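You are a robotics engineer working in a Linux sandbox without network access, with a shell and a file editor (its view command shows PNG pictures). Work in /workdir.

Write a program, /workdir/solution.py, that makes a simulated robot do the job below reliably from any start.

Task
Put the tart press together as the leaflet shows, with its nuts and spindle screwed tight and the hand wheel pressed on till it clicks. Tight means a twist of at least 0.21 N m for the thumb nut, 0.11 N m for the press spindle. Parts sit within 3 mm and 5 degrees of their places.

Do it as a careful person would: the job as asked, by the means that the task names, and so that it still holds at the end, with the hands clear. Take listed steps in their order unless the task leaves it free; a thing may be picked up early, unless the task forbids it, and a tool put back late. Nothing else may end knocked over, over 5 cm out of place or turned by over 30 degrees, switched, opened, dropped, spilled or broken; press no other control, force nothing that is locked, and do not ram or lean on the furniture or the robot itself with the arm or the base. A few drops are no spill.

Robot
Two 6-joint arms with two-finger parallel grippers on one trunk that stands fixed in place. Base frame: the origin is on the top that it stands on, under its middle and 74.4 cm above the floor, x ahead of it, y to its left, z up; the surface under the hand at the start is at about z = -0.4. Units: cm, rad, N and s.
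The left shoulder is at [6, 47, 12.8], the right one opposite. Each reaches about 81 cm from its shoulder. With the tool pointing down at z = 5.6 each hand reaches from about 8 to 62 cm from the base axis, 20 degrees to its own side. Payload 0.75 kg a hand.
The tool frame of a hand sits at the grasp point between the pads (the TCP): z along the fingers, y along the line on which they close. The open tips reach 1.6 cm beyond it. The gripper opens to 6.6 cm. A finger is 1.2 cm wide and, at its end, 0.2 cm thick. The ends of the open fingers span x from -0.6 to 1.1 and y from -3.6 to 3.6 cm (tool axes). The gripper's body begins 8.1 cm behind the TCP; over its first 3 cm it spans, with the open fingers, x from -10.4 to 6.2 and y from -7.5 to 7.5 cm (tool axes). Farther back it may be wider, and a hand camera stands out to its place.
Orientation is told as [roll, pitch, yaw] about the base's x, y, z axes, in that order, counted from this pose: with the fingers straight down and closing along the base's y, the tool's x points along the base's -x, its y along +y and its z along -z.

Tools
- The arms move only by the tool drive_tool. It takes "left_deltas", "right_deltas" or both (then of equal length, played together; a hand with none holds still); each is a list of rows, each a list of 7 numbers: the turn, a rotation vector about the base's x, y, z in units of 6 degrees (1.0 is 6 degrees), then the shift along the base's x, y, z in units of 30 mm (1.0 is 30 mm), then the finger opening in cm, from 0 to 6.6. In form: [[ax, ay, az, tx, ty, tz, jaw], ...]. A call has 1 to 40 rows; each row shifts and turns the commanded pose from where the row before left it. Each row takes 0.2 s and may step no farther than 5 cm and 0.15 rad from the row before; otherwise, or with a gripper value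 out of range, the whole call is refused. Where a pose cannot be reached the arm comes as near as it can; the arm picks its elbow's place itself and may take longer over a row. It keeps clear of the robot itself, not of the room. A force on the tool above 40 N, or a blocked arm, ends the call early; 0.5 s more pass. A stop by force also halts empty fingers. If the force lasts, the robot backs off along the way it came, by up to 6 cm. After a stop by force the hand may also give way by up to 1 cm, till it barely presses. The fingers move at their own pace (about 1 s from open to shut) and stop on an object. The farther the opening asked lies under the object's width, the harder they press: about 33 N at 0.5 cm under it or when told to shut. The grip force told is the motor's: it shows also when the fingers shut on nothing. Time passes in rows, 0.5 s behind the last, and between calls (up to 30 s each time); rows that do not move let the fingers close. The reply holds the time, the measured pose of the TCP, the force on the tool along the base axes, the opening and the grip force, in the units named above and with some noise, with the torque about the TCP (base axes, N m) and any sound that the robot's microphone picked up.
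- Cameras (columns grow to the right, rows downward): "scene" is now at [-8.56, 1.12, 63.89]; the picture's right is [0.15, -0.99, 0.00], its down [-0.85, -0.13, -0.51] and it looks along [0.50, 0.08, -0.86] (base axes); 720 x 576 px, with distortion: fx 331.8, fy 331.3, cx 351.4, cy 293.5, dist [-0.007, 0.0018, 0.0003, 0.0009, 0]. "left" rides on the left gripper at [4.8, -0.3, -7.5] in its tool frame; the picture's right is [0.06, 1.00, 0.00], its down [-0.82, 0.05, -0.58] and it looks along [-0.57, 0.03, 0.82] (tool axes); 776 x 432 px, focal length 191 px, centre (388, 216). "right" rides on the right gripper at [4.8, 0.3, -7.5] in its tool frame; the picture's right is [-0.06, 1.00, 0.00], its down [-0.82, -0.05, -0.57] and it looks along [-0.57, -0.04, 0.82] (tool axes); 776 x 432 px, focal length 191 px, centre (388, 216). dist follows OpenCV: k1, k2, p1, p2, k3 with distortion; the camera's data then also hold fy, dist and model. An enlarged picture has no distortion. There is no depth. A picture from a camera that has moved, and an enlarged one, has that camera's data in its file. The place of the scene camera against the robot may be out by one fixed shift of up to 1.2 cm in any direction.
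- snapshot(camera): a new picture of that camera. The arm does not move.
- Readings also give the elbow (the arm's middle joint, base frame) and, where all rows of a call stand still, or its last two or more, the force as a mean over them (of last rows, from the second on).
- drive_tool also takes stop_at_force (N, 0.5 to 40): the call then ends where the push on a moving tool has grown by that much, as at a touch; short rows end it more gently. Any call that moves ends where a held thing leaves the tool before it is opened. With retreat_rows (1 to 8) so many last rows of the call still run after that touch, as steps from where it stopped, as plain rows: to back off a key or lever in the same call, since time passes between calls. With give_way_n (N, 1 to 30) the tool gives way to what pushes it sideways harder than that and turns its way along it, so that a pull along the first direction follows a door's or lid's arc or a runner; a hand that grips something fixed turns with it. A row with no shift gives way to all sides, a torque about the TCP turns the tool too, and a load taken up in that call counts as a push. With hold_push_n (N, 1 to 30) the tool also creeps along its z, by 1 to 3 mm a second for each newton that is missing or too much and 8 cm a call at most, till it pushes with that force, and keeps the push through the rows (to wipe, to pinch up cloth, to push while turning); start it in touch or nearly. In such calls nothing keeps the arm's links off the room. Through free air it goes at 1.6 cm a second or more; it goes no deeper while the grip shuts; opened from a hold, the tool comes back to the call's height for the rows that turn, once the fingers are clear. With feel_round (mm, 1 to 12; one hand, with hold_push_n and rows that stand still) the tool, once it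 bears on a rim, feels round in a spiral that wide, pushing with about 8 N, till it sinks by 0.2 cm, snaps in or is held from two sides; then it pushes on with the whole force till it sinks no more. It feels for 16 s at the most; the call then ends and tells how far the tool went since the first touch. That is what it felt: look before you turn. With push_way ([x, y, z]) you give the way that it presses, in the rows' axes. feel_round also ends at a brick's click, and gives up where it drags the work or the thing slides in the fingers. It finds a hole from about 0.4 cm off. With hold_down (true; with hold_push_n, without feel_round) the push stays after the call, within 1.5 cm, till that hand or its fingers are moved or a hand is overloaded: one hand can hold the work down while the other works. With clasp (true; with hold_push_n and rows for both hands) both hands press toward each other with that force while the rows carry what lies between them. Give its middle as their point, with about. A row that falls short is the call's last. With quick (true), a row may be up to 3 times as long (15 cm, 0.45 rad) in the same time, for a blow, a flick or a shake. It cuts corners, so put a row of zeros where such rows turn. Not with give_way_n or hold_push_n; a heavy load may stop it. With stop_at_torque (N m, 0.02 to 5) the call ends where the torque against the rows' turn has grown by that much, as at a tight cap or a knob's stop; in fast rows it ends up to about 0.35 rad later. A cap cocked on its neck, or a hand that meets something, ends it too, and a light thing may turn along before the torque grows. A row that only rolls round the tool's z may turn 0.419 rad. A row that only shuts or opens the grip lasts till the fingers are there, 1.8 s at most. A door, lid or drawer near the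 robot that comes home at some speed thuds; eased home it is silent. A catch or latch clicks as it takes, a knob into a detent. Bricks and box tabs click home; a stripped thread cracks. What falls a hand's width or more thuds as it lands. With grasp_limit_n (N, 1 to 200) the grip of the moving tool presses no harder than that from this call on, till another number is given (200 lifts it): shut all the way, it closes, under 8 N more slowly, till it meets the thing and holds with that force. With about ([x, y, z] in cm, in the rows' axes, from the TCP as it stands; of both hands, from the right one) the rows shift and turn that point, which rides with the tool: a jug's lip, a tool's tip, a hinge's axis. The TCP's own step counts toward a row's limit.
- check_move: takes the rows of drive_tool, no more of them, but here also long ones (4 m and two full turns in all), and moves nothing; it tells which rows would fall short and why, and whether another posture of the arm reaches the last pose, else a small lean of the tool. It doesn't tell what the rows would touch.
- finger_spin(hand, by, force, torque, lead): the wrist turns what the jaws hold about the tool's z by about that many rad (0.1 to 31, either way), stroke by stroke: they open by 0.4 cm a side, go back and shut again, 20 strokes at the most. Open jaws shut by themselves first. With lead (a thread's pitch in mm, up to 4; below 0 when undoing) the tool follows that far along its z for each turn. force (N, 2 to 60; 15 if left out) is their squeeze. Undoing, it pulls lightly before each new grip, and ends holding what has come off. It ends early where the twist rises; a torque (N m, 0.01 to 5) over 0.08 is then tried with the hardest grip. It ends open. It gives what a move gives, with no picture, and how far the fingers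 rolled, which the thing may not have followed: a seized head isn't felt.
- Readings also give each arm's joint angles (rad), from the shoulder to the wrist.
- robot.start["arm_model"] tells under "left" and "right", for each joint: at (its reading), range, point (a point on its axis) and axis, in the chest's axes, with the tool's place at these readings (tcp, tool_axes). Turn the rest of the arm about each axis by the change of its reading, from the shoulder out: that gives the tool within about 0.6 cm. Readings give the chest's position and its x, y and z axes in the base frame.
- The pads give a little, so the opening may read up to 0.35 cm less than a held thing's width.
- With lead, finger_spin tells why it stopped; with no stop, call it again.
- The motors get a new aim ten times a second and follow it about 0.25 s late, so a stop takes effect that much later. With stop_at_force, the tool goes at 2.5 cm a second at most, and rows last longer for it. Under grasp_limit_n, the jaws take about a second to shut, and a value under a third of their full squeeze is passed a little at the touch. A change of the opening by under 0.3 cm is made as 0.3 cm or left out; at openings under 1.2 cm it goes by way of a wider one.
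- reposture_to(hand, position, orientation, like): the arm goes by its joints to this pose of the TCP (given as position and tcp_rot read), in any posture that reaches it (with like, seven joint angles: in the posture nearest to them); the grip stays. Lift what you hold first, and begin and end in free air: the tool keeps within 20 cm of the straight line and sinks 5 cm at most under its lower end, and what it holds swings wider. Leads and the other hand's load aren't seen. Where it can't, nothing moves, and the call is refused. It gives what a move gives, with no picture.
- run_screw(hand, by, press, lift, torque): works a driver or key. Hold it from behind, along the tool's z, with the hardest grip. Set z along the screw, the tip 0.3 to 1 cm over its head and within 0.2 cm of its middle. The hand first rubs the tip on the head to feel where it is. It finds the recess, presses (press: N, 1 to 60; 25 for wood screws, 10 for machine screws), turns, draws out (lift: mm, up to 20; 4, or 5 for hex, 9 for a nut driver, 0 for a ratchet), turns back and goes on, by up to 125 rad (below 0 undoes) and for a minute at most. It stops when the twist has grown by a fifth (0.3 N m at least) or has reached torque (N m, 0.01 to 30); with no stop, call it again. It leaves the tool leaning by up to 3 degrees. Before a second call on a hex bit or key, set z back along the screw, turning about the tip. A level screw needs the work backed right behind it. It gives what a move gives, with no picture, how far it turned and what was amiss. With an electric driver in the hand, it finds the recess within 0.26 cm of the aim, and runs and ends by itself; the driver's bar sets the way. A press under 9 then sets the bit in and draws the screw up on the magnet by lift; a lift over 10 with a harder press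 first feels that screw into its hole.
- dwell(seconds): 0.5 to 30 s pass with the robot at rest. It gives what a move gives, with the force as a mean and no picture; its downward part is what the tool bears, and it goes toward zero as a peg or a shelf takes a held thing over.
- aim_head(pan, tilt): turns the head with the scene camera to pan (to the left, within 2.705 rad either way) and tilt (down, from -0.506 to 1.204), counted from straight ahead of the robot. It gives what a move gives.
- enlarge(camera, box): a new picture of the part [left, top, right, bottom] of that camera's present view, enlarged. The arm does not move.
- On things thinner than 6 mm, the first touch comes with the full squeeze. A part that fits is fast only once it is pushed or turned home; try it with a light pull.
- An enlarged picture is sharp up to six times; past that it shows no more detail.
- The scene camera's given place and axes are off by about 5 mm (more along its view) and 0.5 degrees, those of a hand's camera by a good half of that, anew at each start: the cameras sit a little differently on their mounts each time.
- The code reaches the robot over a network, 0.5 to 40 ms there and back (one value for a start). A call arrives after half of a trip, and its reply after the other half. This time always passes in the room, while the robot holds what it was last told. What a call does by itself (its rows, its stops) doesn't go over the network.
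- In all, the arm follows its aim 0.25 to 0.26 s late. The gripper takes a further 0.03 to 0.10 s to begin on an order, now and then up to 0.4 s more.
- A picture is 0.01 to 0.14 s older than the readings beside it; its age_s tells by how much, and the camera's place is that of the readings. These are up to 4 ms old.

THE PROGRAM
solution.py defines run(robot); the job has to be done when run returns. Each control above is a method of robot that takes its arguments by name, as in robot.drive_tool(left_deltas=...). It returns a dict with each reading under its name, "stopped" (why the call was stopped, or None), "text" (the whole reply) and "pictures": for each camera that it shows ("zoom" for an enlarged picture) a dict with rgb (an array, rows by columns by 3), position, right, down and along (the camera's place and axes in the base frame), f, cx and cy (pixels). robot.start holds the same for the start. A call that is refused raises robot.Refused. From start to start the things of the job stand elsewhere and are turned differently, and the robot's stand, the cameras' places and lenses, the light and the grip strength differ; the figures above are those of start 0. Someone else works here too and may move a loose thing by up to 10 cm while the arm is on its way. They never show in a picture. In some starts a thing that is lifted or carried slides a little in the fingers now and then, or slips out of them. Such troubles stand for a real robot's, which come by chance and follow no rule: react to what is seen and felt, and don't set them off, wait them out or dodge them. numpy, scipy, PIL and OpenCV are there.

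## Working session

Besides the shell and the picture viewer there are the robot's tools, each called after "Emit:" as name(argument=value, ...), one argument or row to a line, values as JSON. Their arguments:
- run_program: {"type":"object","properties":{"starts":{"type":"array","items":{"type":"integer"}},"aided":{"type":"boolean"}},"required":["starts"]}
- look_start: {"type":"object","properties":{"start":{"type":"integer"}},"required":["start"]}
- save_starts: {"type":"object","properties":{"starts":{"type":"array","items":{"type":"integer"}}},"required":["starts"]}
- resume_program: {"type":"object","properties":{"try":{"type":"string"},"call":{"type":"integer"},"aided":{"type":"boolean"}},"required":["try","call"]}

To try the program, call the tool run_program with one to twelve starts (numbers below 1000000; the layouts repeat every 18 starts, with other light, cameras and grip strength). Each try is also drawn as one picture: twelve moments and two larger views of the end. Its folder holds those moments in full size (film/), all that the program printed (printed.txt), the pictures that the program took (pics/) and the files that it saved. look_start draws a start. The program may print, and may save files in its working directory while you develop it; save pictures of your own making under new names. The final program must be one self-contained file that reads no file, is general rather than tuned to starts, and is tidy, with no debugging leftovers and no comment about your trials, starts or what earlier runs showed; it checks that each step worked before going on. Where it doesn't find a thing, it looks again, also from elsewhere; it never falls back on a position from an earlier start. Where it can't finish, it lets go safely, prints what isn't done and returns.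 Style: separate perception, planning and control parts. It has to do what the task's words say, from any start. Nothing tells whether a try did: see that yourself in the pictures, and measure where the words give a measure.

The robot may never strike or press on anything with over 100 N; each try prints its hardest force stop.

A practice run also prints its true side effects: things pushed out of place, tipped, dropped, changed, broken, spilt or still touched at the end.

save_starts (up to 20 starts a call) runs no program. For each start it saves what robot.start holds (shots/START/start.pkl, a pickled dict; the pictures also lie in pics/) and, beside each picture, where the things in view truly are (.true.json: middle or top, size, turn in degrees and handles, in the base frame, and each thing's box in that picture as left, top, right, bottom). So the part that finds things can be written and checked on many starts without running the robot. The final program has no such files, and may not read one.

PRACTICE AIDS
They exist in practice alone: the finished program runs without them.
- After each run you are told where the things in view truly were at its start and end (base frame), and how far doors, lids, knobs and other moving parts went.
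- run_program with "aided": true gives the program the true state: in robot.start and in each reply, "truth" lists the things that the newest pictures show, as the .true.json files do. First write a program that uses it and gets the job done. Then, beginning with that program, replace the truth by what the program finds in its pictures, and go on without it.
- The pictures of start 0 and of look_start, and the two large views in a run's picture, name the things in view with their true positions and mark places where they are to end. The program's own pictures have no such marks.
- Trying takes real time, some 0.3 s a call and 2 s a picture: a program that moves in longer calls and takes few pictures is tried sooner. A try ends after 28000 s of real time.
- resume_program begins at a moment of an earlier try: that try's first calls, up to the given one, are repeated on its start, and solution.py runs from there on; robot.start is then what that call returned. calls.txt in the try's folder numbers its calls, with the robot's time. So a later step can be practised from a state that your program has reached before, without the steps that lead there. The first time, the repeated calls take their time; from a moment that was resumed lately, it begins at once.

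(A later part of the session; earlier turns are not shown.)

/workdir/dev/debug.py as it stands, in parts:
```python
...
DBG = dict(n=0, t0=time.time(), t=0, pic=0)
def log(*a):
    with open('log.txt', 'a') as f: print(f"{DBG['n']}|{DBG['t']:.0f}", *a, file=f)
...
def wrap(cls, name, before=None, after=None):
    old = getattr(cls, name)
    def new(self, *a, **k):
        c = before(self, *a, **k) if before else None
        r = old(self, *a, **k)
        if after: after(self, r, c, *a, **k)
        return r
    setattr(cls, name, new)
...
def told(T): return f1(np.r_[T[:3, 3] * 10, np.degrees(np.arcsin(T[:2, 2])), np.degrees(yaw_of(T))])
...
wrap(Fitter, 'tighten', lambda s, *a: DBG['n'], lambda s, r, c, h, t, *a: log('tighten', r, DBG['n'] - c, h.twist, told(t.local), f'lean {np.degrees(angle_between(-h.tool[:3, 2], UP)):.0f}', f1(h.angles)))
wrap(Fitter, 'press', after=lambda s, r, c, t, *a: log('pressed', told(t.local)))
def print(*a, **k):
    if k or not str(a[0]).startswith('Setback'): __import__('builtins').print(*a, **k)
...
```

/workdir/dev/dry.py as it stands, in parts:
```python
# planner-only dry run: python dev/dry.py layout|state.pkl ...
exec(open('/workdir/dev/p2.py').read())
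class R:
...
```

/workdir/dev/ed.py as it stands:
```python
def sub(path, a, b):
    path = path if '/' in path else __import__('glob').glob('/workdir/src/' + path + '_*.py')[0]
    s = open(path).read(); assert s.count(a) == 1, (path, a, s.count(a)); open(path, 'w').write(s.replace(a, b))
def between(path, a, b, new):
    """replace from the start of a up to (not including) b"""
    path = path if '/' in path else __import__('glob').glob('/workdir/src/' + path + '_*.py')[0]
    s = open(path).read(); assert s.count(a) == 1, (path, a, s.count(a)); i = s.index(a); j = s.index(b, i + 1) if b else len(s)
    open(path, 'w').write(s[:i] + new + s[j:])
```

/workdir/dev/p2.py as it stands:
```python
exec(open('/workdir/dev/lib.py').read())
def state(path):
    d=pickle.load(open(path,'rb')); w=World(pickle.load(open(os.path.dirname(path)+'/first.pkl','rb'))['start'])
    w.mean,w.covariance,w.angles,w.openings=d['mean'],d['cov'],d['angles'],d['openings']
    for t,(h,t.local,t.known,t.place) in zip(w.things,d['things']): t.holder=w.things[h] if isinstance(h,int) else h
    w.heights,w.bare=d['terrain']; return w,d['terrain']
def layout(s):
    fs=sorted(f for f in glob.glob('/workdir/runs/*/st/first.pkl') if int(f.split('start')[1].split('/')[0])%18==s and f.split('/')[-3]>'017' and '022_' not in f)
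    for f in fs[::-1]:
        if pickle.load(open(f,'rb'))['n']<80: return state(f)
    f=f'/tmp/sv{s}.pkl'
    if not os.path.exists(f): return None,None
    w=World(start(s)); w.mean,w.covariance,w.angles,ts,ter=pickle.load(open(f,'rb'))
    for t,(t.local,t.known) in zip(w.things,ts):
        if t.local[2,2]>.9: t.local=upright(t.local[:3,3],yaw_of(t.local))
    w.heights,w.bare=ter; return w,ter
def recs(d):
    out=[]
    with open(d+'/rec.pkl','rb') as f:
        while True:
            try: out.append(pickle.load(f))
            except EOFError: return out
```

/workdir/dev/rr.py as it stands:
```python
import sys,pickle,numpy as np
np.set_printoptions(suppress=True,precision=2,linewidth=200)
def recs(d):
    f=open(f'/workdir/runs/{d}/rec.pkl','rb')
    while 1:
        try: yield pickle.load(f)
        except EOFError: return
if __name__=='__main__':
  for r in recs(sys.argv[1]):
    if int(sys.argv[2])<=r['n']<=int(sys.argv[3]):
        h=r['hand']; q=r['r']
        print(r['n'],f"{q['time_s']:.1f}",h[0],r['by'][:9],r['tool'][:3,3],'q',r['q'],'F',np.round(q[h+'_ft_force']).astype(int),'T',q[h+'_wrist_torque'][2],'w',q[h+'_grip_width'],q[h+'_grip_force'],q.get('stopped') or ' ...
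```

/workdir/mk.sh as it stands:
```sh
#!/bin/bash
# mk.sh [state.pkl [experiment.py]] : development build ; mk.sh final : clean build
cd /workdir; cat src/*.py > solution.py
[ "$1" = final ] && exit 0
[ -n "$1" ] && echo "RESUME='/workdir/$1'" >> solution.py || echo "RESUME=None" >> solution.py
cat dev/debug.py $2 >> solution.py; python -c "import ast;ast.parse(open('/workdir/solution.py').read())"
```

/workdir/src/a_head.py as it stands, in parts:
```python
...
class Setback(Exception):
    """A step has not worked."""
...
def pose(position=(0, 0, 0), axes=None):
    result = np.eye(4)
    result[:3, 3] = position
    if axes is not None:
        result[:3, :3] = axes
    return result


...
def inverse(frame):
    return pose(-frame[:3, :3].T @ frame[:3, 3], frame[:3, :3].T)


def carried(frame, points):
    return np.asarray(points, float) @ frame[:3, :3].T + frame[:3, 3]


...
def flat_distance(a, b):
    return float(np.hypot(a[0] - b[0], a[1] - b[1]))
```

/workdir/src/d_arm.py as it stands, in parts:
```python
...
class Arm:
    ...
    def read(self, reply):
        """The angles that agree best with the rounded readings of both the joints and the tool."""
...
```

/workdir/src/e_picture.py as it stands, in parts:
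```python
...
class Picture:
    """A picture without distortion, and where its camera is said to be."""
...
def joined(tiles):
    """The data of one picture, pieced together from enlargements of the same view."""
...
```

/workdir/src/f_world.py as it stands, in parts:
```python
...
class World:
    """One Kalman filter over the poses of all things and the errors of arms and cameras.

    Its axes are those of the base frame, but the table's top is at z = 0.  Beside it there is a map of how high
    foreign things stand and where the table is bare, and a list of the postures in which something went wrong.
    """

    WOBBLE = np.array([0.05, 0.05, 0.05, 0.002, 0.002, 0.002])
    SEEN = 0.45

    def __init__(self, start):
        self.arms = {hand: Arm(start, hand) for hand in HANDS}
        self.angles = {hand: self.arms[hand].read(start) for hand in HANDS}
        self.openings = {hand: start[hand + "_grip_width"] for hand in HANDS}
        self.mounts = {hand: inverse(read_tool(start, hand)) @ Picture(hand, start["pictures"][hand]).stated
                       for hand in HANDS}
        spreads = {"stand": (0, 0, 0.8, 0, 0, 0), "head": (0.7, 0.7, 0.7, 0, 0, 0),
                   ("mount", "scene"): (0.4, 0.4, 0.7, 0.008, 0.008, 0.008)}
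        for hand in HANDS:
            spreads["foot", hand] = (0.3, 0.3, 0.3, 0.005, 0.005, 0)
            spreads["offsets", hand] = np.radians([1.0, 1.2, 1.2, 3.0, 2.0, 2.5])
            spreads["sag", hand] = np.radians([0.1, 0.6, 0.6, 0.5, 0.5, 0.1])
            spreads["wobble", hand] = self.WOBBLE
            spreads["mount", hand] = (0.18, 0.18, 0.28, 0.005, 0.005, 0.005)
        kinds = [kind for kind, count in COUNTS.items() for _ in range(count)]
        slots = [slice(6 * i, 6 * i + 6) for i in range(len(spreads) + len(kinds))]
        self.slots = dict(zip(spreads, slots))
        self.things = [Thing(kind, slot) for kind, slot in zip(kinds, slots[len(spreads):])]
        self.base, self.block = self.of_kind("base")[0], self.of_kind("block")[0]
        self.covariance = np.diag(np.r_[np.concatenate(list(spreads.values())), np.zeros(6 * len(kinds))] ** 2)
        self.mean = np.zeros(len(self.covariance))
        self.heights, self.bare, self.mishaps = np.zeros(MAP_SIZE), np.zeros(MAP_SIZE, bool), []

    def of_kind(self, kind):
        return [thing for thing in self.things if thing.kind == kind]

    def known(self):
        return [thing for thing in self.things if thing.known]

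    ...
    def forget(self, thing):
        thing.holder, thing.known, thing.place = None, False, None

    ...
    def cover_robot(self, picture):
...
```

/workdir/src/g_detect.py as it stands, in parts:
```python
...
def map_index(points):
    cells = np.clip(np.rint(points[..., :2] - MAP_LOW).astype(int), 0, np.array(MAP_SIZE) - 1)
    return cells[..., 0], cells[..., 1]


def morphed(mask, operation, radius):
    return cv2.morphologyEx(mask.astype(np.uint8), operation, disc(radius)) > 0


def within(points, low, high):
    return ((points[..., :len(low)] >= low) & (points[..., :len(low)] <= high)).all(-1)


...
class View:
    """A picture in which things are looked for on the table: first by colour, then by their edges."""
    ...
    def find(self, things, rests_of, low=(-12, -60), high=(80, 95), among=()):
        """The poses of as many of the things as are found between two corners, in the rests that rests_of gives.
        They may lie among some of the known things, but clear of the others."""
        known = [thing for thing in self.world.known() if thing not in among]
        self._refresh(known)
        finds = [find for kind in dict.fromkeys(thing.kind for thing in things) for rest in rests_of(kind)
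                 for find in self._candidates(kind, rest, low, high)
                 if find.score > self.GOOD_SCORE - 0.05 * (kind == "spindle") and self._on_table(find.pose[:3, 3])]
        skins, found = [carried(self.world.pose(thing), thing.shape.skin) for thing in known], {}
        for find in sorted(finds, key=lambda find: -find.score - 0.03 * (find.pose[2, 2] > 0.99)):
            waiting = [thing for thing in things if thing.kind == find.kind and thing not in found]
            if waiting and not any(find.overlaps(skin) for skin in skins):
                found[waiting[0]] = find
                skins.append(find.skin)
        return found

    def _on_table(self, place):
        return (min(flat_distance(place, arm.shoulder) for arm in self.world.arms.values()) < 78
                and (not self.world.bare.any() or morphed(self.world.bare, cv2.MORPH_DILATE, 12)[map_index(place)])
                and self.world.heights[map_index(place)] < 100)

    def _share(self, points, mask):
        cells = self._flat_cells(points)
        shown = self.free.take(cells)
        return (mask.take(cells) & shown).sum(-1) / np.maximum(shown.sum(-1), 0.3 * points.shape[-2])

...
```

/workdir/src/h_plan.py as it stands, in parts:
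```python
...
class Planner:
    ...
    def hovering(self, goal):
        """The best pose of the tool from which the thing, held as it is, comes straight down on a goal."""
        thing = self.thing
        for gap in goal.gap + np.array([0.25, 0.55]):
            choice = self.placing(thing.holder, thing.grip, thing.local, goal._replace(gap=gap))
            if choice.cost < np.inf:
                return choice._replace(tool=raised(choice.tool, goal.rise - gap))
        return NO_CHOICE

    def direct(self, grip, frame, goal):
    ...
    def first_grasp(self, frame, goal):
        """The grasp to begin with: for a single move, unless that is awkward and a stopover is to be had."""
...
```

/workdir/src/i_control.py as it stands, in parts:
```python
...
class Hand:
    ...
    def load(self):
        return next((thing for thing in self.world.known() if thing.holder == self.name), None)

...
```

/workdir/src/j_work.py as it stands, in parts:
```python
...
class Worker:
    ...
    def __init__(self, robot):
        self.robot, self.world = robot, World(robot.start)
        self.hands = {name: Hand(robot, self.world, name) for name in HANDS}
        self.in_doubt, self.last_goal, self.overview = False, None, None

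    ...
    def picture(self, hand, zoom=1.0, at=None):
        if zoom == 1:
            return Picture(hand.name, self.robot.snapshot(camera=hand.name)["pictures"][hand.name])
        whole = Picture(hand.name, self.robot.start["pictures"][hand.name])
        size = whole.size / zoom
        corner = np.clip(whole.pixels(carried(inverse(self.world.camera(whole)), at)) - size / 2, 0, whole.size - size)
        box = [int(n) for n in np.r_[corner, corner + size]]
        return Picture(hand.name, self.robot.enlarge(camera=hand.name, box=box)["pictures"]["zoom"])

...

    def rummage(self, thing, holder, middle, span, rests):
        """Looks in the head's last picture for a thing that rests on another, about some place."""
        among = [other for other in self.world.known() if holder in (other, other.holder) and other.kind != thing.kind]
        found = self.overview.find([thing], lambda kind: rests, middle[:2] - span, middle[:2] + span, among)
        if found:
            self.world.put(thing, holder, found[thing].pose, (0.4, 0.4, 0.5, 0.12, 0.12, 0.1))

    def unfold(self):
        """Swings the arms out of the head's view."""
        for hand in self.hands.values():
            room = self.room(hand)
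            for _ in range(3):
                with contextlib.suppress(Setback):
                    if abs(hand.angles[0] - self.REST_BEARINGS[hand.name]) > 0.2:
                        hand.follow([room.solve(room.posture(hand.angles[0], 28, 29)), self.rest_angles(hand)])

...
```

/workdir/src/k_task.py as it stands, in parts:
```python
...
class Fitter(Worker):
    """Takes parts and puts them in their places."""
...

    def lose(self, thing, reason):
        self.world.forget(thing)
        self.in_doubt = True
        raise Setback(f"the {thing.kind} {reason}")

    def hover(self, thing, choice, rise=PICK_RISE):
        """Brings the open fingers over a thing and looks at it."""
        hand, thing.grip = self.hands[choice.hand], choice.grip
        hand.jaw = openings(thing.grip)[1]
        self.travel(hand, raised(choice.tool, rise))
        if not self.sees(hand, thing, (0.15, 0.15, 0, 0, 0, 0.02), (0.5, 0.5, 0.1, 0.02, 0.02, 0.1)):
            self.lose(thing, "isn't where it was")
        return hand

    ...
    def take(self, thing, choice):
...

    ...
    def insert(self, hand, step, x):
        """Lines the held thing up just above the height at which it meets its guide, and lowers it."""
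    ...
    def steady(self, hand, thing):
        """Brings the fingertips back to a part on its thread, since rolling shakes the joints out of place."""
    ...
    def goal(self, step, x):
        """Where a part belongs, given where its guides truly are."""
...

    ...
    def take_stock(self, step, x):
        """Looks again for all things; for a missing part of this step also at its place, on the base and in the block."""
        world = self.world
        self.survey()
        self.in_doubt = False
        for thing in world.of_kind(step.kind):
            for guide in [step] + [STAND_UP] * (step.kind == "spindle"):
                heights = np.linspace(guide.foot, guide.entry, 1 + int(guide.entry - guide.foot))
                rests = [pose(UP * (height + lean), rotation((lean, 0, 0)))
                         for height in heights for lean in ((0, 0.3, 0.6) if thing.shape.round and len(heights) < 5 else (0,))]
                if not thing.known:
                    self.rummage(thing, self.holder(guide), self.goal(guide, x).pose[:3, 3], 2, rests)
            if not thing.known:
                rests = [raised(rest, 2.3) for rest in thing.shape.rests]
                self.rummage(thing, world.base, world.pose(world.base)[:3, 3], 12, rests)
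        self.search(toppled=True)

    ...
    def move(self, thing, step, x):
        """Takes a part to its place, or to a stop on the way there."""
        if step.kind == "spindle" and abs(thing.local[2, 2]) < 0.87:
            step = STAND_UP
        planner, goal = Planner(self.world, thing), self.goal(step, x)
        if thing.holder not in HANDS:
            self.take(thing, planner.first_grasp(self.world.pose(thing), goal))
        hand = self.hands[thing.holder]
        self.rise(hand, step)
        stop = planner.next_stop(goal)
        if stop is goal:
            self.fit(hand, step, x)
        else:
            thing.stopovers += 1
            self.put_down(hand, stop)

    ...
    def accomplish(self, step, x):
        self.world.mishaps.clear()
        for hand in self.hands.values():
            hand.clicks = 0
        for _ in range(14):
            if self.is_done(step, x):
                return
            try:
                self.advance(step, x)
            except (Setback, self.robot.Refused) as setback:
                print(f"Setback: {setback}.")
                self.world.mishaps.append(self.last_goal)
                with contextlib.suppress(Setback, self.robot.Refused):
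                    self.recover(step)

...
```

```bash
cd /workdir; ls runs/030_start26/pics | tail -30 | grep png | tr '\n' ' '; cat > dev/t8.py <<'E'
# rummage test: python dev/t8.py run state lastcall kind x
exec(open('/workdir/dev/p2.py').read())
run,st,last=sys.argv[1:4]
w,_=state(f'runs/{run}/st/{st}.pkl')
calls=[int(l.split()[0]) for l in open(f'runs/{run}/calls.txt') if l.split()[-1] in('enlarge','snapshot')]
files=sorted(f for f in glob.glob(f'runs/{run}/pics/*.png') if '/000_' not in f); assert len(files)==len(calls),(len(files),len(calls))
i=calls.index(int(last)); pic=Picture('scene',joined([load(f) for f in files[i-5:i+1]]))
w.cover_robot(pic)
f=Fitter.__new__(Fitter); f.world=w; f.overview=View(w,pic); f.survey=lambda:0; f.search=lambda **k:0
_c=View._candidates; best=[]
def c(s,*a):
    r=list(_c(s,*a)); best.append(round(float(max([x.score for x in r],default=0)),2)); return r
View._candidates=c
for kind,x in zip(sys.argv[4::2],sys.argv[5::2]):
    step=[s for s in STEPS if s.kind==kind][0]; x=float(x); best.clear()
    ts=[t for t in w.of_kind(kind) if t.place in(None,x)]; keep=[dict(t.__dict__) for t in ts]
    for t in ts: w.forget(t)
    t0=time.time(); f.take_stock(step,x)
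    print(kind,[(t.known,t.local[:3,3],t.local[:3,2]) for t in ts],best,round(time.time()-t0,1))
    for t,k in zip(ts,keep): t.__dict__.update(k)
E
python dev/t8.py 030_start26 1380 1380 nut 9.7 spindle 0 wheel 0 bush 9.7 bar 0 punch 3.7 spring -9.7 bridge 0; python dev/t8.py 030_start26 1380 1325 nut 9.7
```

```text
856_zoom.png 865_zoom.png 868_zoom.png 875_zoom.png 898_zoom.png 901_left.png 919_zoom.png 922_zoom.png 930_zoom.png 932_zoom.png 938_zoom.png 967_zoom.png 971_left.png 995_zoom.png 998_zoom.png nut [(False, array([73.24, 58.25,  1.45]), array([ 0.54, -0.84,  0.  ]))] [0.0, 0.0, 0.0, 0.0, 0.0, 0.0, 0.24, 0.0, 0.12] 0.2
spindle [(False, array([56.05, 37.08,  0.37]), array([0.61, 0.77, 0.21]))] [0.0, 0.12, 0.19, 0.0, -0.0, 0.11, 0.0, -0.11, -0.05, 0.0, 0.0, 0.06, 0.0, 0.0, 0.0, 0.0, 0.0, 0.0, 0.0, 0.0, 0.0, 0.0] 0.9
wheel [(False, array([ 46.46, -31.15,   0.  ]), array([0., 0., 1.]))] [0.0, 0.0, 0.0, 0.0, 0.0, 0.0, 0.0, 0.0, 0.0, 0.0] 0.0
bush [(False, array([ 9.74, -0.03,  9.17]), array([ 0., -0.,  1.]))] [0.0, 0.0, 0.0, 0.0, 0.0, 0.18, 0.29, 0.0, 0.09] 0.2
bar [(False, array([ 0.02,  0.14, 11.35]), array([ 0.  , -0.03,  1.  ]))] [-0.22, 0.0, 0.13, 0.56] 0.3
punch [(False, array([ 3.76, -0.01,  6.87]), array([-0.01,  0.  ,  1.  ]))] [-0.03, 0.0, 0.0, -0.09, 0.0, 0.0, -0.06, 0.0, 0.0, 0.0, 0.0, 0.0, 0.0, 0.04] 1.0
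spring [(False, array([-9.61, -0.04,  2.23]), array([0.01, 0.  , 1.  ]))] [0.0, 0.0, 0.0, 0.0, 0.0, 0.0, 0.0, 0.0, 0.0, 0.0, 0.0, 0.0, 0.0, 0.0] 0.0
bridge [(True, array([7.29, 3.99, 4.58]), array([ 0.75, -0.54, -0.39]))] [-0.34, -0.24, 0.0, 0.51, 0.65, 0.79, 0.49] 1.1
nut [(False, array([73.24, 58.25,  1.45]), array([ 0.54, -0.84,  0.  ]))] [0.0, 0.0, 0.0, 0.0, 0.0, 0.0, 0.25, 0.51, 0.22] 0.3
```

```bash
cd /workdir; python - <<'E'
import sys; sys.path.insert(0,'/workdir/dev')
from ed import *
between('dev/t8.py','calls=[','w.cover_robot',"pic=Picture('scene',joined([load(f'runs/{run}/pics/{n:03d}_zoom.png') for n in range(int(last)-5,int(last)+1)]))\n")
E
python dev/t8.py 030_start26 1380 1380 nut 9.7 spindle 0 wheel 0 bush 9.7 bar 0 punch 3.7 spring -9.7 bridge 0; python dev/t8.py 030_start26 1380 1325 nut 9.7; python -c "
import cv2; im=cv2.imread('/workdir/runs/030_start26/ov/1380.jpg'); cv2.imwrite('/tmp/m.png',im[100:750,650:1500])"
```

```text
Traceback (most recent call last):
  File "/workdir/dev/t8.py", line 5, in <module>
    pic=Picture('scene',joined([load(f'runs/{run}/pics/{n:03d}_zoom.png') for n in range(int(last)-5,int(last)+1)]))
                                ~~~~^^^^^^^^^^^^^^^^^^^^^^^^^^^^^^^^^^^^^
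  File "<string>", line 13, in load
FileNotFoundError: [Errno 2] No such file or directory: 'runs/030_start26/pics/1375_zoom.json'
Traceback (most recent call last):
  File "/workdir/dev/t8.py", line 5, in <module>
    pic=Picture('scene',joined([load(f'runs/{run}/pics/{n:03d}_zoom.png') for n in range(int(last)-5,int(last)+1)]))
                                ~~~~^^^^^^^^^^^^^^^^^^^^^^^^^^^^^^^^^^^^^
  File "<string>", line 13, in load
FileNotFoundError: [Errno 2] No such file or directory: 'runs/030_start26/pics/1321_zoom.json'
```

View /tmp/m.png

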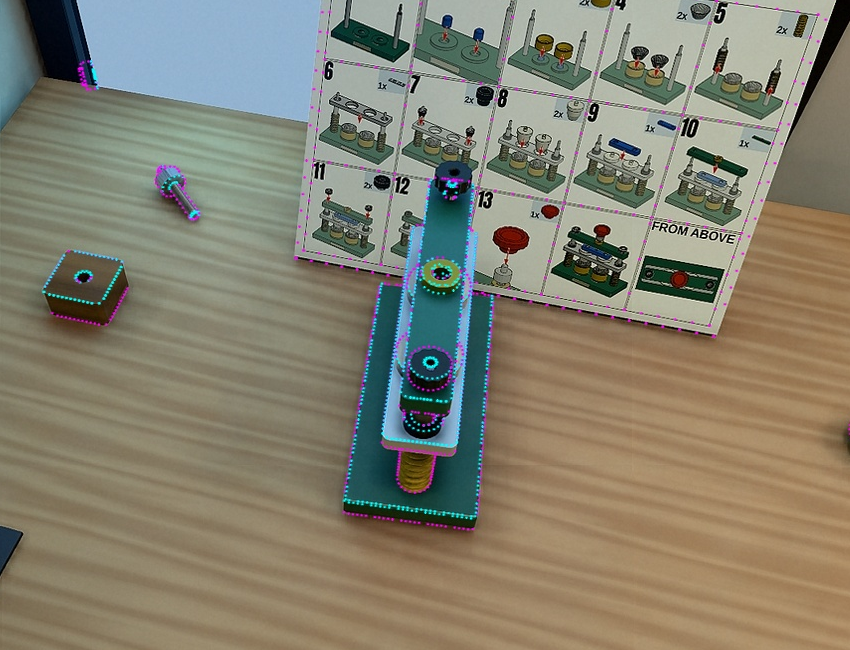

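```bash
cd /workdir; ls runs/030_start26/pics | grep png | sort -n | tail -22 | tr '\n' ' '; tail -3 runs/030_start26/calls.txt;  python - <<'E'
import sys; sys.path.insert(0,'/workdir/dev')
from ed import *
sub('j','''if holder in (other, other.holder) and other.kind != thing.kind]''','''
                 if other.kind == "leaflet" or holder in (other, other.holder) and other.kind != thing.kind]''')
sub('j','''self.world.known() 
''','''self.world.known()
''')
E
```

```text
1368_zoom.png 1373_zoom.png 1384_zoom.png 1385_zoom.png 1386_zoom.png 1387_zoom.png 1388_zoom.png 1389_zoom.png 1391_zoom.png 1399_zoom.png 1401_zoom.png 1405_zoom.png 1416_zoom.png 1419_zoom.png 1427_zoom.png 1432_zoom.png 1440_zoom.png 1441_zoom.png 1442_zoom.png 1443_zoom.png 1444_zoom.png 1445_zoom.png 1378 1724.8 s enlarge
1379 1724.8 s enlarge
1380 1724.8 s enlarge
```

```bash
cd /workdir; python dev/t8.py 030_start26 1380 1445 nut 9.7 spindle 0 wheel 0 bush -9.7 bar 0 punch 3.7 spring -9.7 bridge 0; python dev/t8.py 030_start26 1380 1389 nut 9.7
```

```text
nut [(True, array([ 9.02, -0.03, 16.7 ]), array([-0.,  0.,  1.]))] [0.79, 0.67, 0.69, 0.8, 0.62, 0.68] 1.0
spindle [(False, array([56.05, 37.08,  0.37]), array([0.61, 0.77, 0.21]))] [0.32, 0.41, 0.42, 0.35, 0.43, 0.45, 0.37, 0.42, 0.47, 0.4, 0.44, 0.47, 0.0, 0.03, 0.02, -0.08, 0.13, 0.02, 0.0, -0.01, 0.06, 0.52] 2.3
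wheel [(False, array([ 46.46, -31.15,   0.  ]), array([0., 0., 1.]))] [0.0, 0.0, 0.0, 0.0, 0.0, 0.0, 0.0, 0.0, 0.0, 0.0] 0.1
bush [(True, array([-10.57,  -0.03,  10.41]), array([-0.02,  0.  ,  1.  ]))] [0.64, 0.73, 0.64, 0.31, 0.38] 0.3
bar [(True, array([-0.94, -1.99,  3.71]), array([-0.  , -1.  ,  0.01]))] [0.24, 0.04, 0.78, 0.94] 0.6
punch [(True, array([-3.8 ,  1.44,  7.49]), array([-0.35, -0.24, -0.91]))] [0.0, 0.24, 0.25, 0.0, 0.24, 0.28, 0.0, 0.21, 0.27, 0.28, 0.18, 0.12, 0.64, 0.25] 1.5
spring [(False, array([-9.61, -0.04,  2.23]), array([0.01, 0.  , 1.  ]))] [0.6, 0.57, 0.58, 0.53, 0.0, 0.0, 0.0, 0.0, 0.0, 0.0, 0.0, 0.0, 0.6, 0.51] 0.5
bridge [(True, array([-0.28, -0.01, 14.05]), array([0.01, 0.  , 1.  ]))] [0.97, 0.81, 0.66] 0.7
nut [(True, array([ 1.83, 12.22,  3.76]), array([ 0.98,  0.17, -0.  ]))] [0.0, 0.0, 0.0, 0.22, 0.53, 0.47, 0.5, 0.64, 0.47] 0.8
```

```bash
cd /workdir; python - <<'E'
import sys; sys.path.insert(0,'/workdir/dev')
from ed import *
between('j','    def rummage(self','    def unfold','''    def rummage(self, thing, holder, x, span, rests):
        """Looks in the head's last picture for a thing that rests on another, within a span of a place along that."""
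        frame, reach = self.world.pose(holder) @ pose((x, 0, 0)), np.hypot(*span)
        among = [other for other in self.world.known()
                 if other.kind == "leaflet" or holder in (other, other.holder) and other.kind != thing.kind]
        found = self.overview.find([thing], lambda kind: rests, frame[:2, 3] - reach, frame[:2, 3] + reach, among)
        if found and within(np.abs(carried(inverse(frame) @ found[thing].pose, thing.shape.middle)), (0, 0), span):
            self.world.put(thing, holder, found[thing].pose, (0.4, 0.4, 0.5, 0.12, 0.12, 0.1))

''')
sub('k','self.goal(guide, x).pose[:3, 3], 2, rests)','x, (2, 2), rests)')
sub('k','world.pose(world.base)[:3, 3], 12, rests)','0, (12.5, 5.5), rests)')
sub('g','self._on_table(find.pose[:3, 3])]','self._is_credible(find)]')
between('g','    def _on_table(self','    def _share','''    def _is_credible(self, find):
        """Whether a find is on the table, and has not been looked at twice in vain."""
        world, place = self.world, find.pose[:3, 3]
        return (sum(kind == find.kind and flat_distance(place, other) < 1.5 for kind, other in world.refuted) < 2
                and (not world.bare.any() or morphed(world.bare, cv2.MORPH_DILATE, 12)[map_index(place)])
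                and world.heights[map_index(place)] < 100)

''')
sub('f','''        self.heights, self.bare, self.mishaps = np.zeros(MAP_SIZE), np.zeros(MAP_SIZE, bool), []
''','''        self.heights, self.bare = np.zeros(MAP_SIZE), np.zeros(MAP_SIZE, bool)
        self.mishaps, self.refuted = [], []
''')
sub('f','''and a list of the postures in which something went wrong.
''','''a list of the postures in which something went wrong, and one
    of the finds that a close look has refuted.
''')
sub('k','''            self.lose(thing, "isn't where it was")''','''            self.world.refuted.append((thing.kind, self.world.pose(thing)[:3, 3]))
            self.lose(thing, "isn't where it was")''')
sub('k','''            self.take(thing, planner.first_grasp(self.world.pose(thing), goal))
''','''            choice = planner.first_grasp(self.world.pose(thing), goal)
            if choice.cost == np.inf:
                self.lose(thing, "offers no grasp")
            self.take(thing, choice)
''')
sub('k','''            self.world.refuted.append((thing.kind, self.world.pose(thing)[:3, 3]))
''','')
sub('k','''    def lose(self, thing, reason):
''','''    def lose(self, thing, reason):
        self.world.refuted.append((thing.kind, self.world.pose(thing)[:3, 3]))
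''')
sub('k','''        self.world.mishaps.clear()
''','''        self.world.mishaps.clear()
        self.world.refuted.clear()
''')
sub('h','''                return choice
        raise Setback(f"no grasp suits the {self.thing.kind}")
''','''                break
        return choice
''')
sub('j','False, None, None','False, np.zeros(6), None')
sub('dev/debug.py',"wrap(Fitter, 'press',","""wrap(Worker, 'rummage', after=lambda s, r, c, t, *a: t.known and log('RUMMAGED', t.kind, told(t.local)))
wrap(Fitter, 'steady', lambda s, *a: DBG['n'], lambda s, r, c, *a: DBG['n'] - c > 1 and log('  steady', DBG['n'] - c))
wrap(Fitter, 'press',""")
E
python dev/dry.py 4; ./mk.sh
```

```text
4 23s OK  pegL0 pegL0 dieL0 dieL24 tinL0 tinR9 tinL0 sprL0 sprL0 plaL0 busL0 busL0 punL24 punL54 punL0 barL0 briL0 nutL0 (lean0 5.2) nutL0 (lean0 5.2) spiL28!5.0 spiL0 (lean0 5.2) wheL0
```

Emit:
run_program(
  starts=[21,28,32,33,35,20,25,34],
)

```text
start 21: the program ran to its end; ended at 543 s after 377 calls; force stops 0; side effects: none; picture: runs/032_start21/film.png
truly, at the start (base frame, cm): tart press base middle [31.3, 6.0, 7.9], turned 77.0 degrees; centring peg middle [49.0, 14.1, 0.4], turned -60.0 degrees; cup die middle [35.9, -22.2, 0.9], turned -64.0 degrees; fluted tart tin middle [9.8, -5.0, 0.6], turned -82.0 degrees; pillar spring middle [42.7, -12.6, 3.0], turned -103.0 degrees; guide bush middle [49.0, -2.0, 0.7], turned 138.0 degrees; shell punch middle [26.6, -19.4, 2.3], turned 26.0 degrees; centring peg middle [17.8, 12.3, 0.4], turned -4.0 degrees; cup die middle [48.1, -32.4, 0.9], turned 86.0 degrees; fluted tart tin middle [12.4, -24.0, 0.6], turned -125.0 degrees; pillar spring middle [24.0, -11.1, 3.0], turned 6.0 degrees; guide bush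 middle [13.8, 12.6, 0.7], turned 89.0 degrees; shell punch middle [55.8, -20.8, 2.3], turned 144.0 degrees; punch plate middle [24.8, 37.2, 0.2], turned 73.0 degrees; pressure bar middle [56.7, 40.8, 0.2], turned -13.0 degrees; press bridge middle [5.7, 19.4, 0.8], turned -93.0 degrees
truly, at the end (base frame, cm): tart press base middle [31.3, 6.0, 7.9], turned 77.0 degrees; centring peg middle [32.1, 9.6, 2.7], turned 177.0 degrees; cup die middle [30.6, 2.4, 3.7], turned 14.0 degrees; fluted tart tin middle [30.5, 2.4, 4.6], turned -64.0 degrees; pillar spring middle [42.7, -12.6, 3.0], turned -103.0 degrees; guide bush middle [49.0, -2.0, 0.7], turned 138.0 degrees; shell punch middle [26.6, -19.4, 2.3], turned 26.0 degrees; cup die middle [32.0, 9.6, 3.7], turned 157.0 degrees; fluted tart tin middle [32.0, 9.4, 4.9], turned -44.0 degrees; pillar spring middle [24.0, -11.1, 3.0], turned 6.0 degrees; guide bush middle [13.8, 12.6, 0.7], turned 89.0 degrees; shell punch middle [55.8, -20.8, 2.3], turned 144.0 degrees; punch plate middle [24.8, 37.2, 0.2], turned 73.0 degrees; pressure bar middle [56.7, 40.8, 0.2], turned -13.0 degrees; press bridge middle [5.7, 19.4, 0.8], turned -93.0 degrees; thumb nut middle [43.1, 14.5, 0.4], turned 175.0 degrees
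Not fitted: tin, spring, spring, plate, bush, bush, punch, punch, bar, bridge, nut, nut, spindle, wheel.

start 28: the program ran to its end; ended at 1799 s after 1330 calls; force stops 1, the hardest at 49 N; side effects: none; picture: runs/032_start28/film.png
truly, at the start (base frame, cm): tart press base middle [38.5, 5.2, 7.8], turned -95.0 degrees; centring peg middle [23.2, -8.9, 0.3], turned 168.0 degrees; cup die middle [27.0, -17.0, 0.7], turned 121.0 degrees; fluted tart tin middle [8.2, -10.1, 0.5], turned 178.0 degrees; pillar spring middle [49.0, -33.1, 2.9], turned 104.0 degrees; guide bush middle [50.0, 22.1, 0.5], turned -63.0 degrees; shell punch middle [43.3, -15.2, 2.2], turned -83.0 degrees; centring peg middle [32.1, 35.3, 0.3], turned 52.0 degrees; cup die middle [49.6, 1.4, 0.7], turned -6.0 degrees; fluted tart tin middle [35.9, -39.1, 0.5], turned -13.0 degrees; pillar spring middle [50.1, -26.7, 2.9], turned 150.0 degrees; guide bush middle [48.9, -5.4, 0.5], turned -139.0 degrees; shell punch middle [38.5, -27.1, 2.2], turned -178.0 degrees; punch plate middle [17.4, 9.4, 0.0], turned -89.0 degrees; pressure bar middle [10.5, 27.7, 0.0], turned -160.0 degrees; press bridge middle [38.7, 34.8, 0.6], turned -97.0 degrees
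truly, at the end (base frame, cm): tart press base middle [38.5, 5.2, 7.8], turned -95.0 degrees; cup die middle [38.8, 9.0, 3.5], turned 36.0 degrees; fluted tart tin middle [38.1, 1.5, 4.5], turned -159.0 degrees; pillar spring middle [39.3, 14.9, 5.1], turned -154.0 degrees; guide bush middle [39.4, 14.8, 9.8], turned -76.0 degrees; shell punch middle [38.2, 1.4, 9.1], turned 119.0 degrees; cup die middle [38.2, 1.4, 3.5], turned -14.0 degrees; fluted tart tin middle [38.8, 9.0, 4.5], turned 112.0 degrees; pillar spring middle [37.5, -4.4, 5.1], turned 170.0 degrees; guide bush middle [37.6, -4.4, 9.8], turned -108.0 degrees; shell punch middle [38.9, 8.8, 9.1], turned -104.0 degrees; punch plate middle [38.5, 5.2, 9.2], turned 84.0 degrees; pressure bar middle [38.6, 5.0, 11.4], turned -96.0 degrees; press bridge middle [38.5, 5.1, 14.6], turned 85.0 degrees; thumb nut middle [39.4, 14.8, 15.8], turned 64.0 degrees; thumb nut middle [37.6, -4.5, 15.8], turned 50.0 degrees
The press is put together.

start 32: the program ran to its end; ended at 591 s after 420 calls; force stops 0; side effects: none; picture: runs/032_start32/film.png
truly, at the start (base frame, cm): tart press base middle [33.1, 13.0, 7.9], turned -92.0 degrees; centring peg middle [16.3, 27.9, 0.4], turned 170.0 degrees; cup die middle [23.9, -13.8, 0.8], turned -146.0 degrees; fluted tart tin middle [60.3, -17.0, 0.6], turned -55.0 degrees; pillar spring middle [26.1, -6.1, 3.0], turned 71.0 degrees; guide bush middle [19.4, 13.3, 0.6], turned 103.0 degrees; shell punch middle [11.2, -2.1, 2.3], turned -80.0 degrees; centring peg middle [23.1, 17.7, 0.4], turned -83.0 degrees; cup die middle [23.1, -30.4, 0.8], turned -76.0 degrees; fluted tart tin middle [40.4, -7.6, 0.6], turned -13.0 degrees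; pillar spring middle [17.8, -3.8, 3.0], turned 152.0 degrees; guide bush middle [31.8, -14.6, 0.6], turned -121.0 degrees; shell punch middle [44.9, 3.5, 2.3], turned 175.0 degrees; punch plate middle [21.2, 51.3, 0.1], turned 94.0 degrees; pressure bar middle [38.9, 33.2, 0.1], turned 96.0 degrees; press bridge middle [31.7, 43.6, 0.7], turned -90.0 degrees
truly, at the end (base frame, cm): tart press base middle [33.1, 13.0, 7.9], turned -92.0 degrees; centring peg middle [33.3, 16.7, 2.6], turned -175.0 degrees; cup die middle [33.0, 9.2, 3.6], turned -121.0 degrees; fluted tart tin middle [33.3, 16.8, 4.6], turned 133.0 degrees; pillar spring middle [32.7, 3.2, 5.2], turned 96.0 degrees; guide bush middle [19.4, 13.3, 0.6], turned 103.0 degrees; shell punch middle [11.2, -2.1, 2.3], turned -80.0 degrees; cup die middle [33.3, 16.8, 3.6], turned -32.0 degrees; fluted tart tin middle [33.0, 9.2, 4.6], turned -7.0 degrees; pillar spring middle [33.4, 22.6, 5.2], turned -173.0 degrees; guide bush middle [31.8, -14.6, 0.6], turned -121.0 degrees; shell punch middle [44.9, 3.5, 2.3], turned 175.0 degrees; punch plate middle [21.2, 51.3, 0.1], turned 94.0 degrees; pressure bar middle [38.9, 33.2, 0.1], turned 96.0 degrees; press bridge middle [31.7, 43.6, 0.7], turned -90.0 degrees; thumb nut middle [46.6, 37.3, 0.3], turned -89.0 degrees
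Not fitted: plate, bush, bush, punch, punch, bar, bridge, nut, nut, spindle, wheel.

start 33: the program ran to its end; ended at 620 s after 440 calls; force stops 6, the hardest at 42 N; side effects: none; picture: runs/032_start33/film.png
truly, at the start (base frame, cm): tart press base middle [32.2, 5.8, 7.5], turned -84.0 degrees; centring peg middle [41.1, 19.8, 0.0], turned -28.0 degrees; cup die middle [41.3, -22.4, 0.4], turned 70.0 degrees; fluted tart tin middle [36.1, -12.9, 0.2], turned 90.0 degrees; pillar spring middle [11.0, -4.0, 2.6], turned 159.0 degrees; guide bush middle [20.8, 16.7, 0.2], turned 94.0 degrees; shell punch middle [53.0, -35.5, 1.9], turned 9.0 degrees; centring peg middle [29.0, -11.2, 0.0], turned -71.0 degrees; cup die middle [22.6, -18.6, 0.4], turned -19.0 degrees; fluted tart tin middle [18.5, 2.6, 0.2], turned 87.0 degrees; pillar spring middle [22.3, -30.2, 2.6], turned 71.0 degrees; guide bush middle [13.1, -24.6, 0.2], turned -130.0 degrees; shell punch middle [27.2, -37.0, 1.9], turned -111.0 degrees; punch plate middle [7.8, 32.4, -0.3], turned -169.0 degrees; pressure bar middle [39.8, 27.4, -0.3], turned -162.0 degrees; press bridge middle [26.2, 38.4, 0.3], turned -82.0 degrees
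truly, at the end (base frame, cm): tart press base middle [32.2, 5.8, 7.5], turned -84.0 degrees; centring peg middle [31.9, 9.6, 2.2], turned -32.0 degrees; cup die middle [31.9, 9.6, 3.2], turned 30.0 degrees; fluted tart tin middle [32.7, 2.1, 4.2], turned 168.0 degrees; pillar spring middle [11.0, -4.0, 2.6], turned 159.0 degrees; guide bush middle [20.8, 16.7, 0.2], turned 94.0 degrees; shell punch middle [53.0, -35.5, 1.9], turned 9.0 degrees; cup die middle [32.7, 2.2, 3.2], turned 58.0 degrees; fluted tart tin middle [23.3, -4.5, 0.2], turned 149.0 degrees; pillar spring middle [22.3, -30.2, 2.6], turned 71.0 degrees; guide bush middle [13.1, -24.6, 0.2], turned -130.0 degrees; shell punch middle [27.2, -37.0, 1.9], turned -111.0 degrees; punch plate middle [7.8, 32.4, -0.3], turned -169.0 degrees; pressure bar middle [39.8, 27.4, -0.3], turned -162.0 degrees; press bridge middle [26.2, 38.4, 0.3], turned -82.0 degrees; thumb nut middle [16.3, 24.3, -0.1], turned -34.0 degrees
Not fitted: tin, spring, spring, plate, bush, bush, punch, punch, bar, bridge, nut, nut, spindle, wheel.

start 35: the program ran to its end; ended at 772 s after 570 calls; force stops 1, the hardest at 46 N; side effects: none; picture: runs/032_start35/film.png
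truly, at the start (base frame, cm): tart press base middle [34.7, 11.2, 7.4], turned -98.0 degrees; centring peg middle [18.5, 12.5, -0.1], turned -25.0 degrees; cup die middle [47.6, 9.9, 0.3], turned 68.0 degrees; fluted tart tin middle [12.9, -16.3, 0.1], turned -86.0 degrees; pillar spring middle [19.8, -11.1, 2.5], turned -55.0 degrees; guide bush middle [21.8, 6.5, 0.1], turned 131.0 degrees; shell punch middle [37.4, -11.4, 1.8], turned -136.0 degrees; centring peg middle [43.0, 27.9, -0.1], turned 69.0 degrees; cup die middle [15.1, -29.4, 0.3], turned 117.0 degrees; fluted tart tin middle [46.2, -24.0, 0.1], turned -47.0 degrees; pillar spring middle [53.0, -29.5, 2.5], turned -6.0 degrees; guide bush middle [8.9, 24.6, 0.1], turned -31.0 degrees; shell punch middle [54.9, -13.1, 1.8], turned 11.0 degrees; punch plate middle [19.9, 54.6, -0.4], turned -89.0 degrees; pressure bar middle [44.4, 37.4, -0.4], turned 50.0 degrees; press bridge middle [35.4, 40.4, 0.2], turned -94.0 degrees
truly, at the end (base frame, cm): tart press base middle [34.7, 11.2, 7.4], turned -98.0 degrees; centring peg middle [35.2, 14.8, 2.1], turned -16.0 degrees; cup die middle [34.2, 7.4, 3.1], turned 51.0 degrees; fluted tart tin middle [34.2, 7.3, 4.1], turned -76.0 degrees; pillar spring middle [33.3, 1.6, 4.7], turned -34.0 degrees; guide bush middle [21.8, 6.5, 0.1], turned 131.0 degrees; shell punch middle [37.4, -11.4, 1.8], turned -136.0 degrees; cup die middle [35.2, 14.8, 3.1], turned 156.0 degrees; fluted tart tin middle [35.1, 14.8, 4.1], turned 22.0 degrees; pillar spring middle [36.0, 20.8, 4.7], turned 69.0 degrees; guide bush middle [8.9, 24.6, 0.1], turned -31.0 degrees; shell punch middle [54.9, -13.1, 1.8], turned 11.0 degrees; punch plate middle [19.9, 54.6, -0.4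], turned -89.0 degrees; pressure bar middle [44.4, 37.4, -0.4], turned 50.0 degrees; press bridge middle [35.4, 40.4, 0.2], turned -94.0 degrees; thumb nut middle [55.5, 43.2, -0.2], turned -5.0 degrees
Not fitted: plate, bush, bush, punch, punch, bar, bridge, nut, nut, spindle, wheel.

start 20: the program ran to its end; ended at 1540 s after 1237 calls; force stops 0; side effects: none; picture: runs/032_start20/film.png
truly, at the start (base frame, cm): tart press base middle [26.0, 19.3, 8.2], turned 176.0 degrees; centring peg middle [43.4, 19.5, 0.8], turned -23.0 degrees; cup die middle [25.5, -18.0, 1.2], turned 114.0 degrees; fluted tart tin middle [31.0, -7.8, 0.9], turned -71.0 degrees; pillar spring middle [42.1, -6.7, 3.4], turned 124.0 degrees; guide bush middle [11.6, 1.3, 1.0], turned -77.0 degrees; shell punch middle [37.9, -30.4, 2.6], turned -10.0 degrees; centring peg middle [48.8, 33.9, 0.8], turned 63.0 degrees; cup die middle [19.6, -1.4, 1.2], turned 92.0 degrees; fluted tart tin middle [19.0, -31.2, 0.9], turned 35.0 degrees; pillar spring middle [49.6, -25.9, 3.4], turned -100.0 degrees; guide bush middle [23.0, 9.1, 1.0], turned -32.0 degrees; shell punch middle [38.5, 7.1, 2.6], turned 86.0 degrees; punch plate middle [23.5, 41.6, 0.5], turned -91.0 degrees; pressure bar middle [42.3, 32.6, 0.5], turned -72.0 degrees; press bridge middle [30.8, 45.4, 1.1], turned -88.0 degrees
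truly, at the end (base frame, cm): tart press base middle [26.0, 19.3, 8.2], turned 176.0 degrees; cup die middle [22.4, 19.5, 4.0], turned 157.0 degrees; fluted tart tin middle [29.7, 18.9, 4.9], turned -47.0 degrees; pillar spring middle [35.8, 18.5, 5.6], turned 163.0 degrees; guide bush middle [16.3, 20.0, 10.2], turned -105.0 degrees; shell punch middle [22.3, 19.5, 9.5], turned 47.0 degrees; cup die middle [29.7, 18.9, 4.0], turned 15.0 degrees; fluted tart tin middle [22.4, 19.5, 4.9], turned 91.0 degrees; pillar spring middle [16.3, 20.1, 5.6], turned -29.0 degrees; guide bush middle [35.7, 18.5, 10.2], turned 9.0 degrees; shell punch middle [29.7, 18.9, 9.5], turned 87.0 degrees; punch plate middle [26.0, 19.3, 9.7], turned -4.0 degrees; pressure bar middle [26.0, 19.2, 11.9], turned -5.0 degrees; press bridge middle [25.9, 19.2, 15.1], turned -4.0 degrees; thumb nut middle [16.3, 20.0, 16.3], turned -120.0 degrees; thumb nut middle [35.7, 18.5, 16.3], turned -171.0 degrees
The press is put together.

start 25: the program ran to its end; ended at 1656 s after 1210 calls; force stops 0; side effects: none; picture: runs/032_start25/film.png
truly, at the start (base frame, cm): tart press base middle [39.8, 10.7, 7.7], turned 62.0 degrees; centring peg middle [0.5, 17.1, 0.2], turned -41.0 degrees; cup die middle [36.1, -24.0, 0.6], turned -165.0 degrees; fluted tart tin middle [36.7, -13.8, 0.4], turned -38.0 degrees; pillar spring middle [48.8, -15.3, 2.8], turned 4.0 degrees; guide bush middle [24.7, -21.2, 0.4], turned -136.0 degrees; shell punch middle [60.3, -17.5, 2.1], turned -118.0 degrees; centring peg middle [44.5, -10.8, 0.2], turned -119.0 degrees; cup die middle [16.7, -30.7, 0.6], turned -116.0 degrees; fluted tart tin middle [18.9, -7.6, 0.4], turned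 131.0 degrees; pillar spring middle [36.2, -33.8, 2.8], turned -57.0 degrees; guide bush middle [46.0, -23.2, 0.4], turned 13.0 degrees; shell punch middle [28.0, -29.8, 2.1], turned 105.0 degrees; punch plate middle [22.1, 36.5, -0.1], turned -83.0 degrees; pressure bar middle [18.6, 13.9, -0.1], turned 129.0 degrees; press bridge middle [30.0, 42.3, 0.5], turned -75.0 degrees
truly, at the end (base frame, cm): tart press base middle [39.8, 10.7, 7.7], turned 62.0 degrees; cup die middle [38.0, 7.4, 3.4], turned -26.0 degrees; fluted tart tin middle [38.0, 7.4, 4.4], turned -14.0 degrees; pillar spring middle [35.1, 2.1, 5.0], turned 25.0 degrees; guide bush middle [35.2, 2.2, 9.7], turned 138.0 degrees; shell punch middle [38.0, 7.5, 9.0], turned 47.0 degrees; cup die middle [41.5, 14.0, 3.4], turned -100.0 degrees; fluted tart tin middle [41.5, 13.9, 4.4], turned 24.0 degrees; pillar spring middle [44.4, 19.2, 5.0], turned -64.0 degrees; guide bush middle [44.4, 19.3, 9.7], turned 102.0 degrees; shell punch middle [41.6, 14.0, 9.0], turned 156.0 degrees; punch plate middle [39.8, 10.7, 9.1], turned 62.0 degrees; pressure bar middle [39.8, 10.7, 11.3], turned 61.0 degrees; press bridge middle [39.8, 10.7, 14.5], turned 62.0 degrees; thumb nut middle [44.4, 19.3, 15.7], turned -127.0 degrees; thumb nut middle [35.2, 2.2, 15.7], turned 75.0 degrees
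Not fitted: spindle, wheel.

start 34: the program ran to its end; ended at 1829 s after 1380 calls; force stops 1, the hardest at 40 N; side effects: none; picture: runs/032_start34/film.png
truly, at the start (base frame, cm): tart press base middle [35.8, 11.4, 7.5], turned -88.0 degrees; centring peg middle [46.1, 14.5, 0.0], turned 61.0 degrees; cup die middle [65.1, -16.1, 0.4], turned -144.0 degrees; fluted tart tin middle [58.1, -27.0, 0.2], turned 102.0 degrees; pillar spring middle [17.9, 6.9, 2.6], turned 48.0 degrees; guide bush middle [26.5, 1.5, 0.2], turned 65.0 degrees; shell punch middle [35.9, -8.7, 1.9], turned 54.0 degrees; centring peg middle [47.0, 22.0, 0.0], turned -139.0 degrees; cup die middle [16.0, -34.7, 0.4], turned 177.0 degrees; fluted tart tin middle [43.9, -6.4, 0.2], turned 3.0 degrees; pillar spring middle [24.3, -15.5, 2.6], turned 119.0 degrees; guide bush middle [24.7, -21.5, 0.2], turned 110.0 degrees; shell punch middle [16.7, -24.3, 1.9], turned 176.0 degrees; punch plate middle [11.5, 15.1, -0.3], turned 173.0 degrees; pressure bar middle [10.7, 29.4, -0.3], turned -89.0 degrees; press bridge middle [25.8, 44.8, 0.3], turned 75.0 degrees
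truly, at the end (base frame, cm): tart press base middle [35.8, 11.4, 7.5], turned -88.0 degrees; cup die middle [36.0, 7.6, 3.2], turned 73.0 degrees; fluted tart tin middle [35.7, 15.0, 4.2], turned -175.0 degrees; pillar spring middle [36.2, 1.6, 4.8], turned 131.0 degrees; guide bush middle [36.1, 1.6, 9.5], turned 37.0 degrees; shell punch middle [36.0, 7.6, 8.8], turned 63.0 degrees; cup die middle [35.7, 14.9, 3.2], turned -126.0 degrees; fluted tart tin middle [35.9, 7.6, 4.2], turned 135.0 degrees; pillar spring middle [35.5, 21.1, 4.8], turned 171.0 degrees; guide bush middle [35.5, 21.0, 9.5], turned 179.0 degrees; shell punch middle [35.7, 15.0, 8.8], turned -130.0 degrees; punch plate middle [35.8, 11.4, 8.9], turned 92.0 degrees; pressure bar middle [35.9, 11.3, 11.1], turned -88.0 degrees; press bridge middle [35.8, 11.3, 14.3], turned -88.0 degrees; thumb nut middle [36.1, 1.7, 15.5], turned -16.0 degrees; thumb nut middle [35.5, 21.1, 15.5], turned -64.0 degrees
The press is put together.
```

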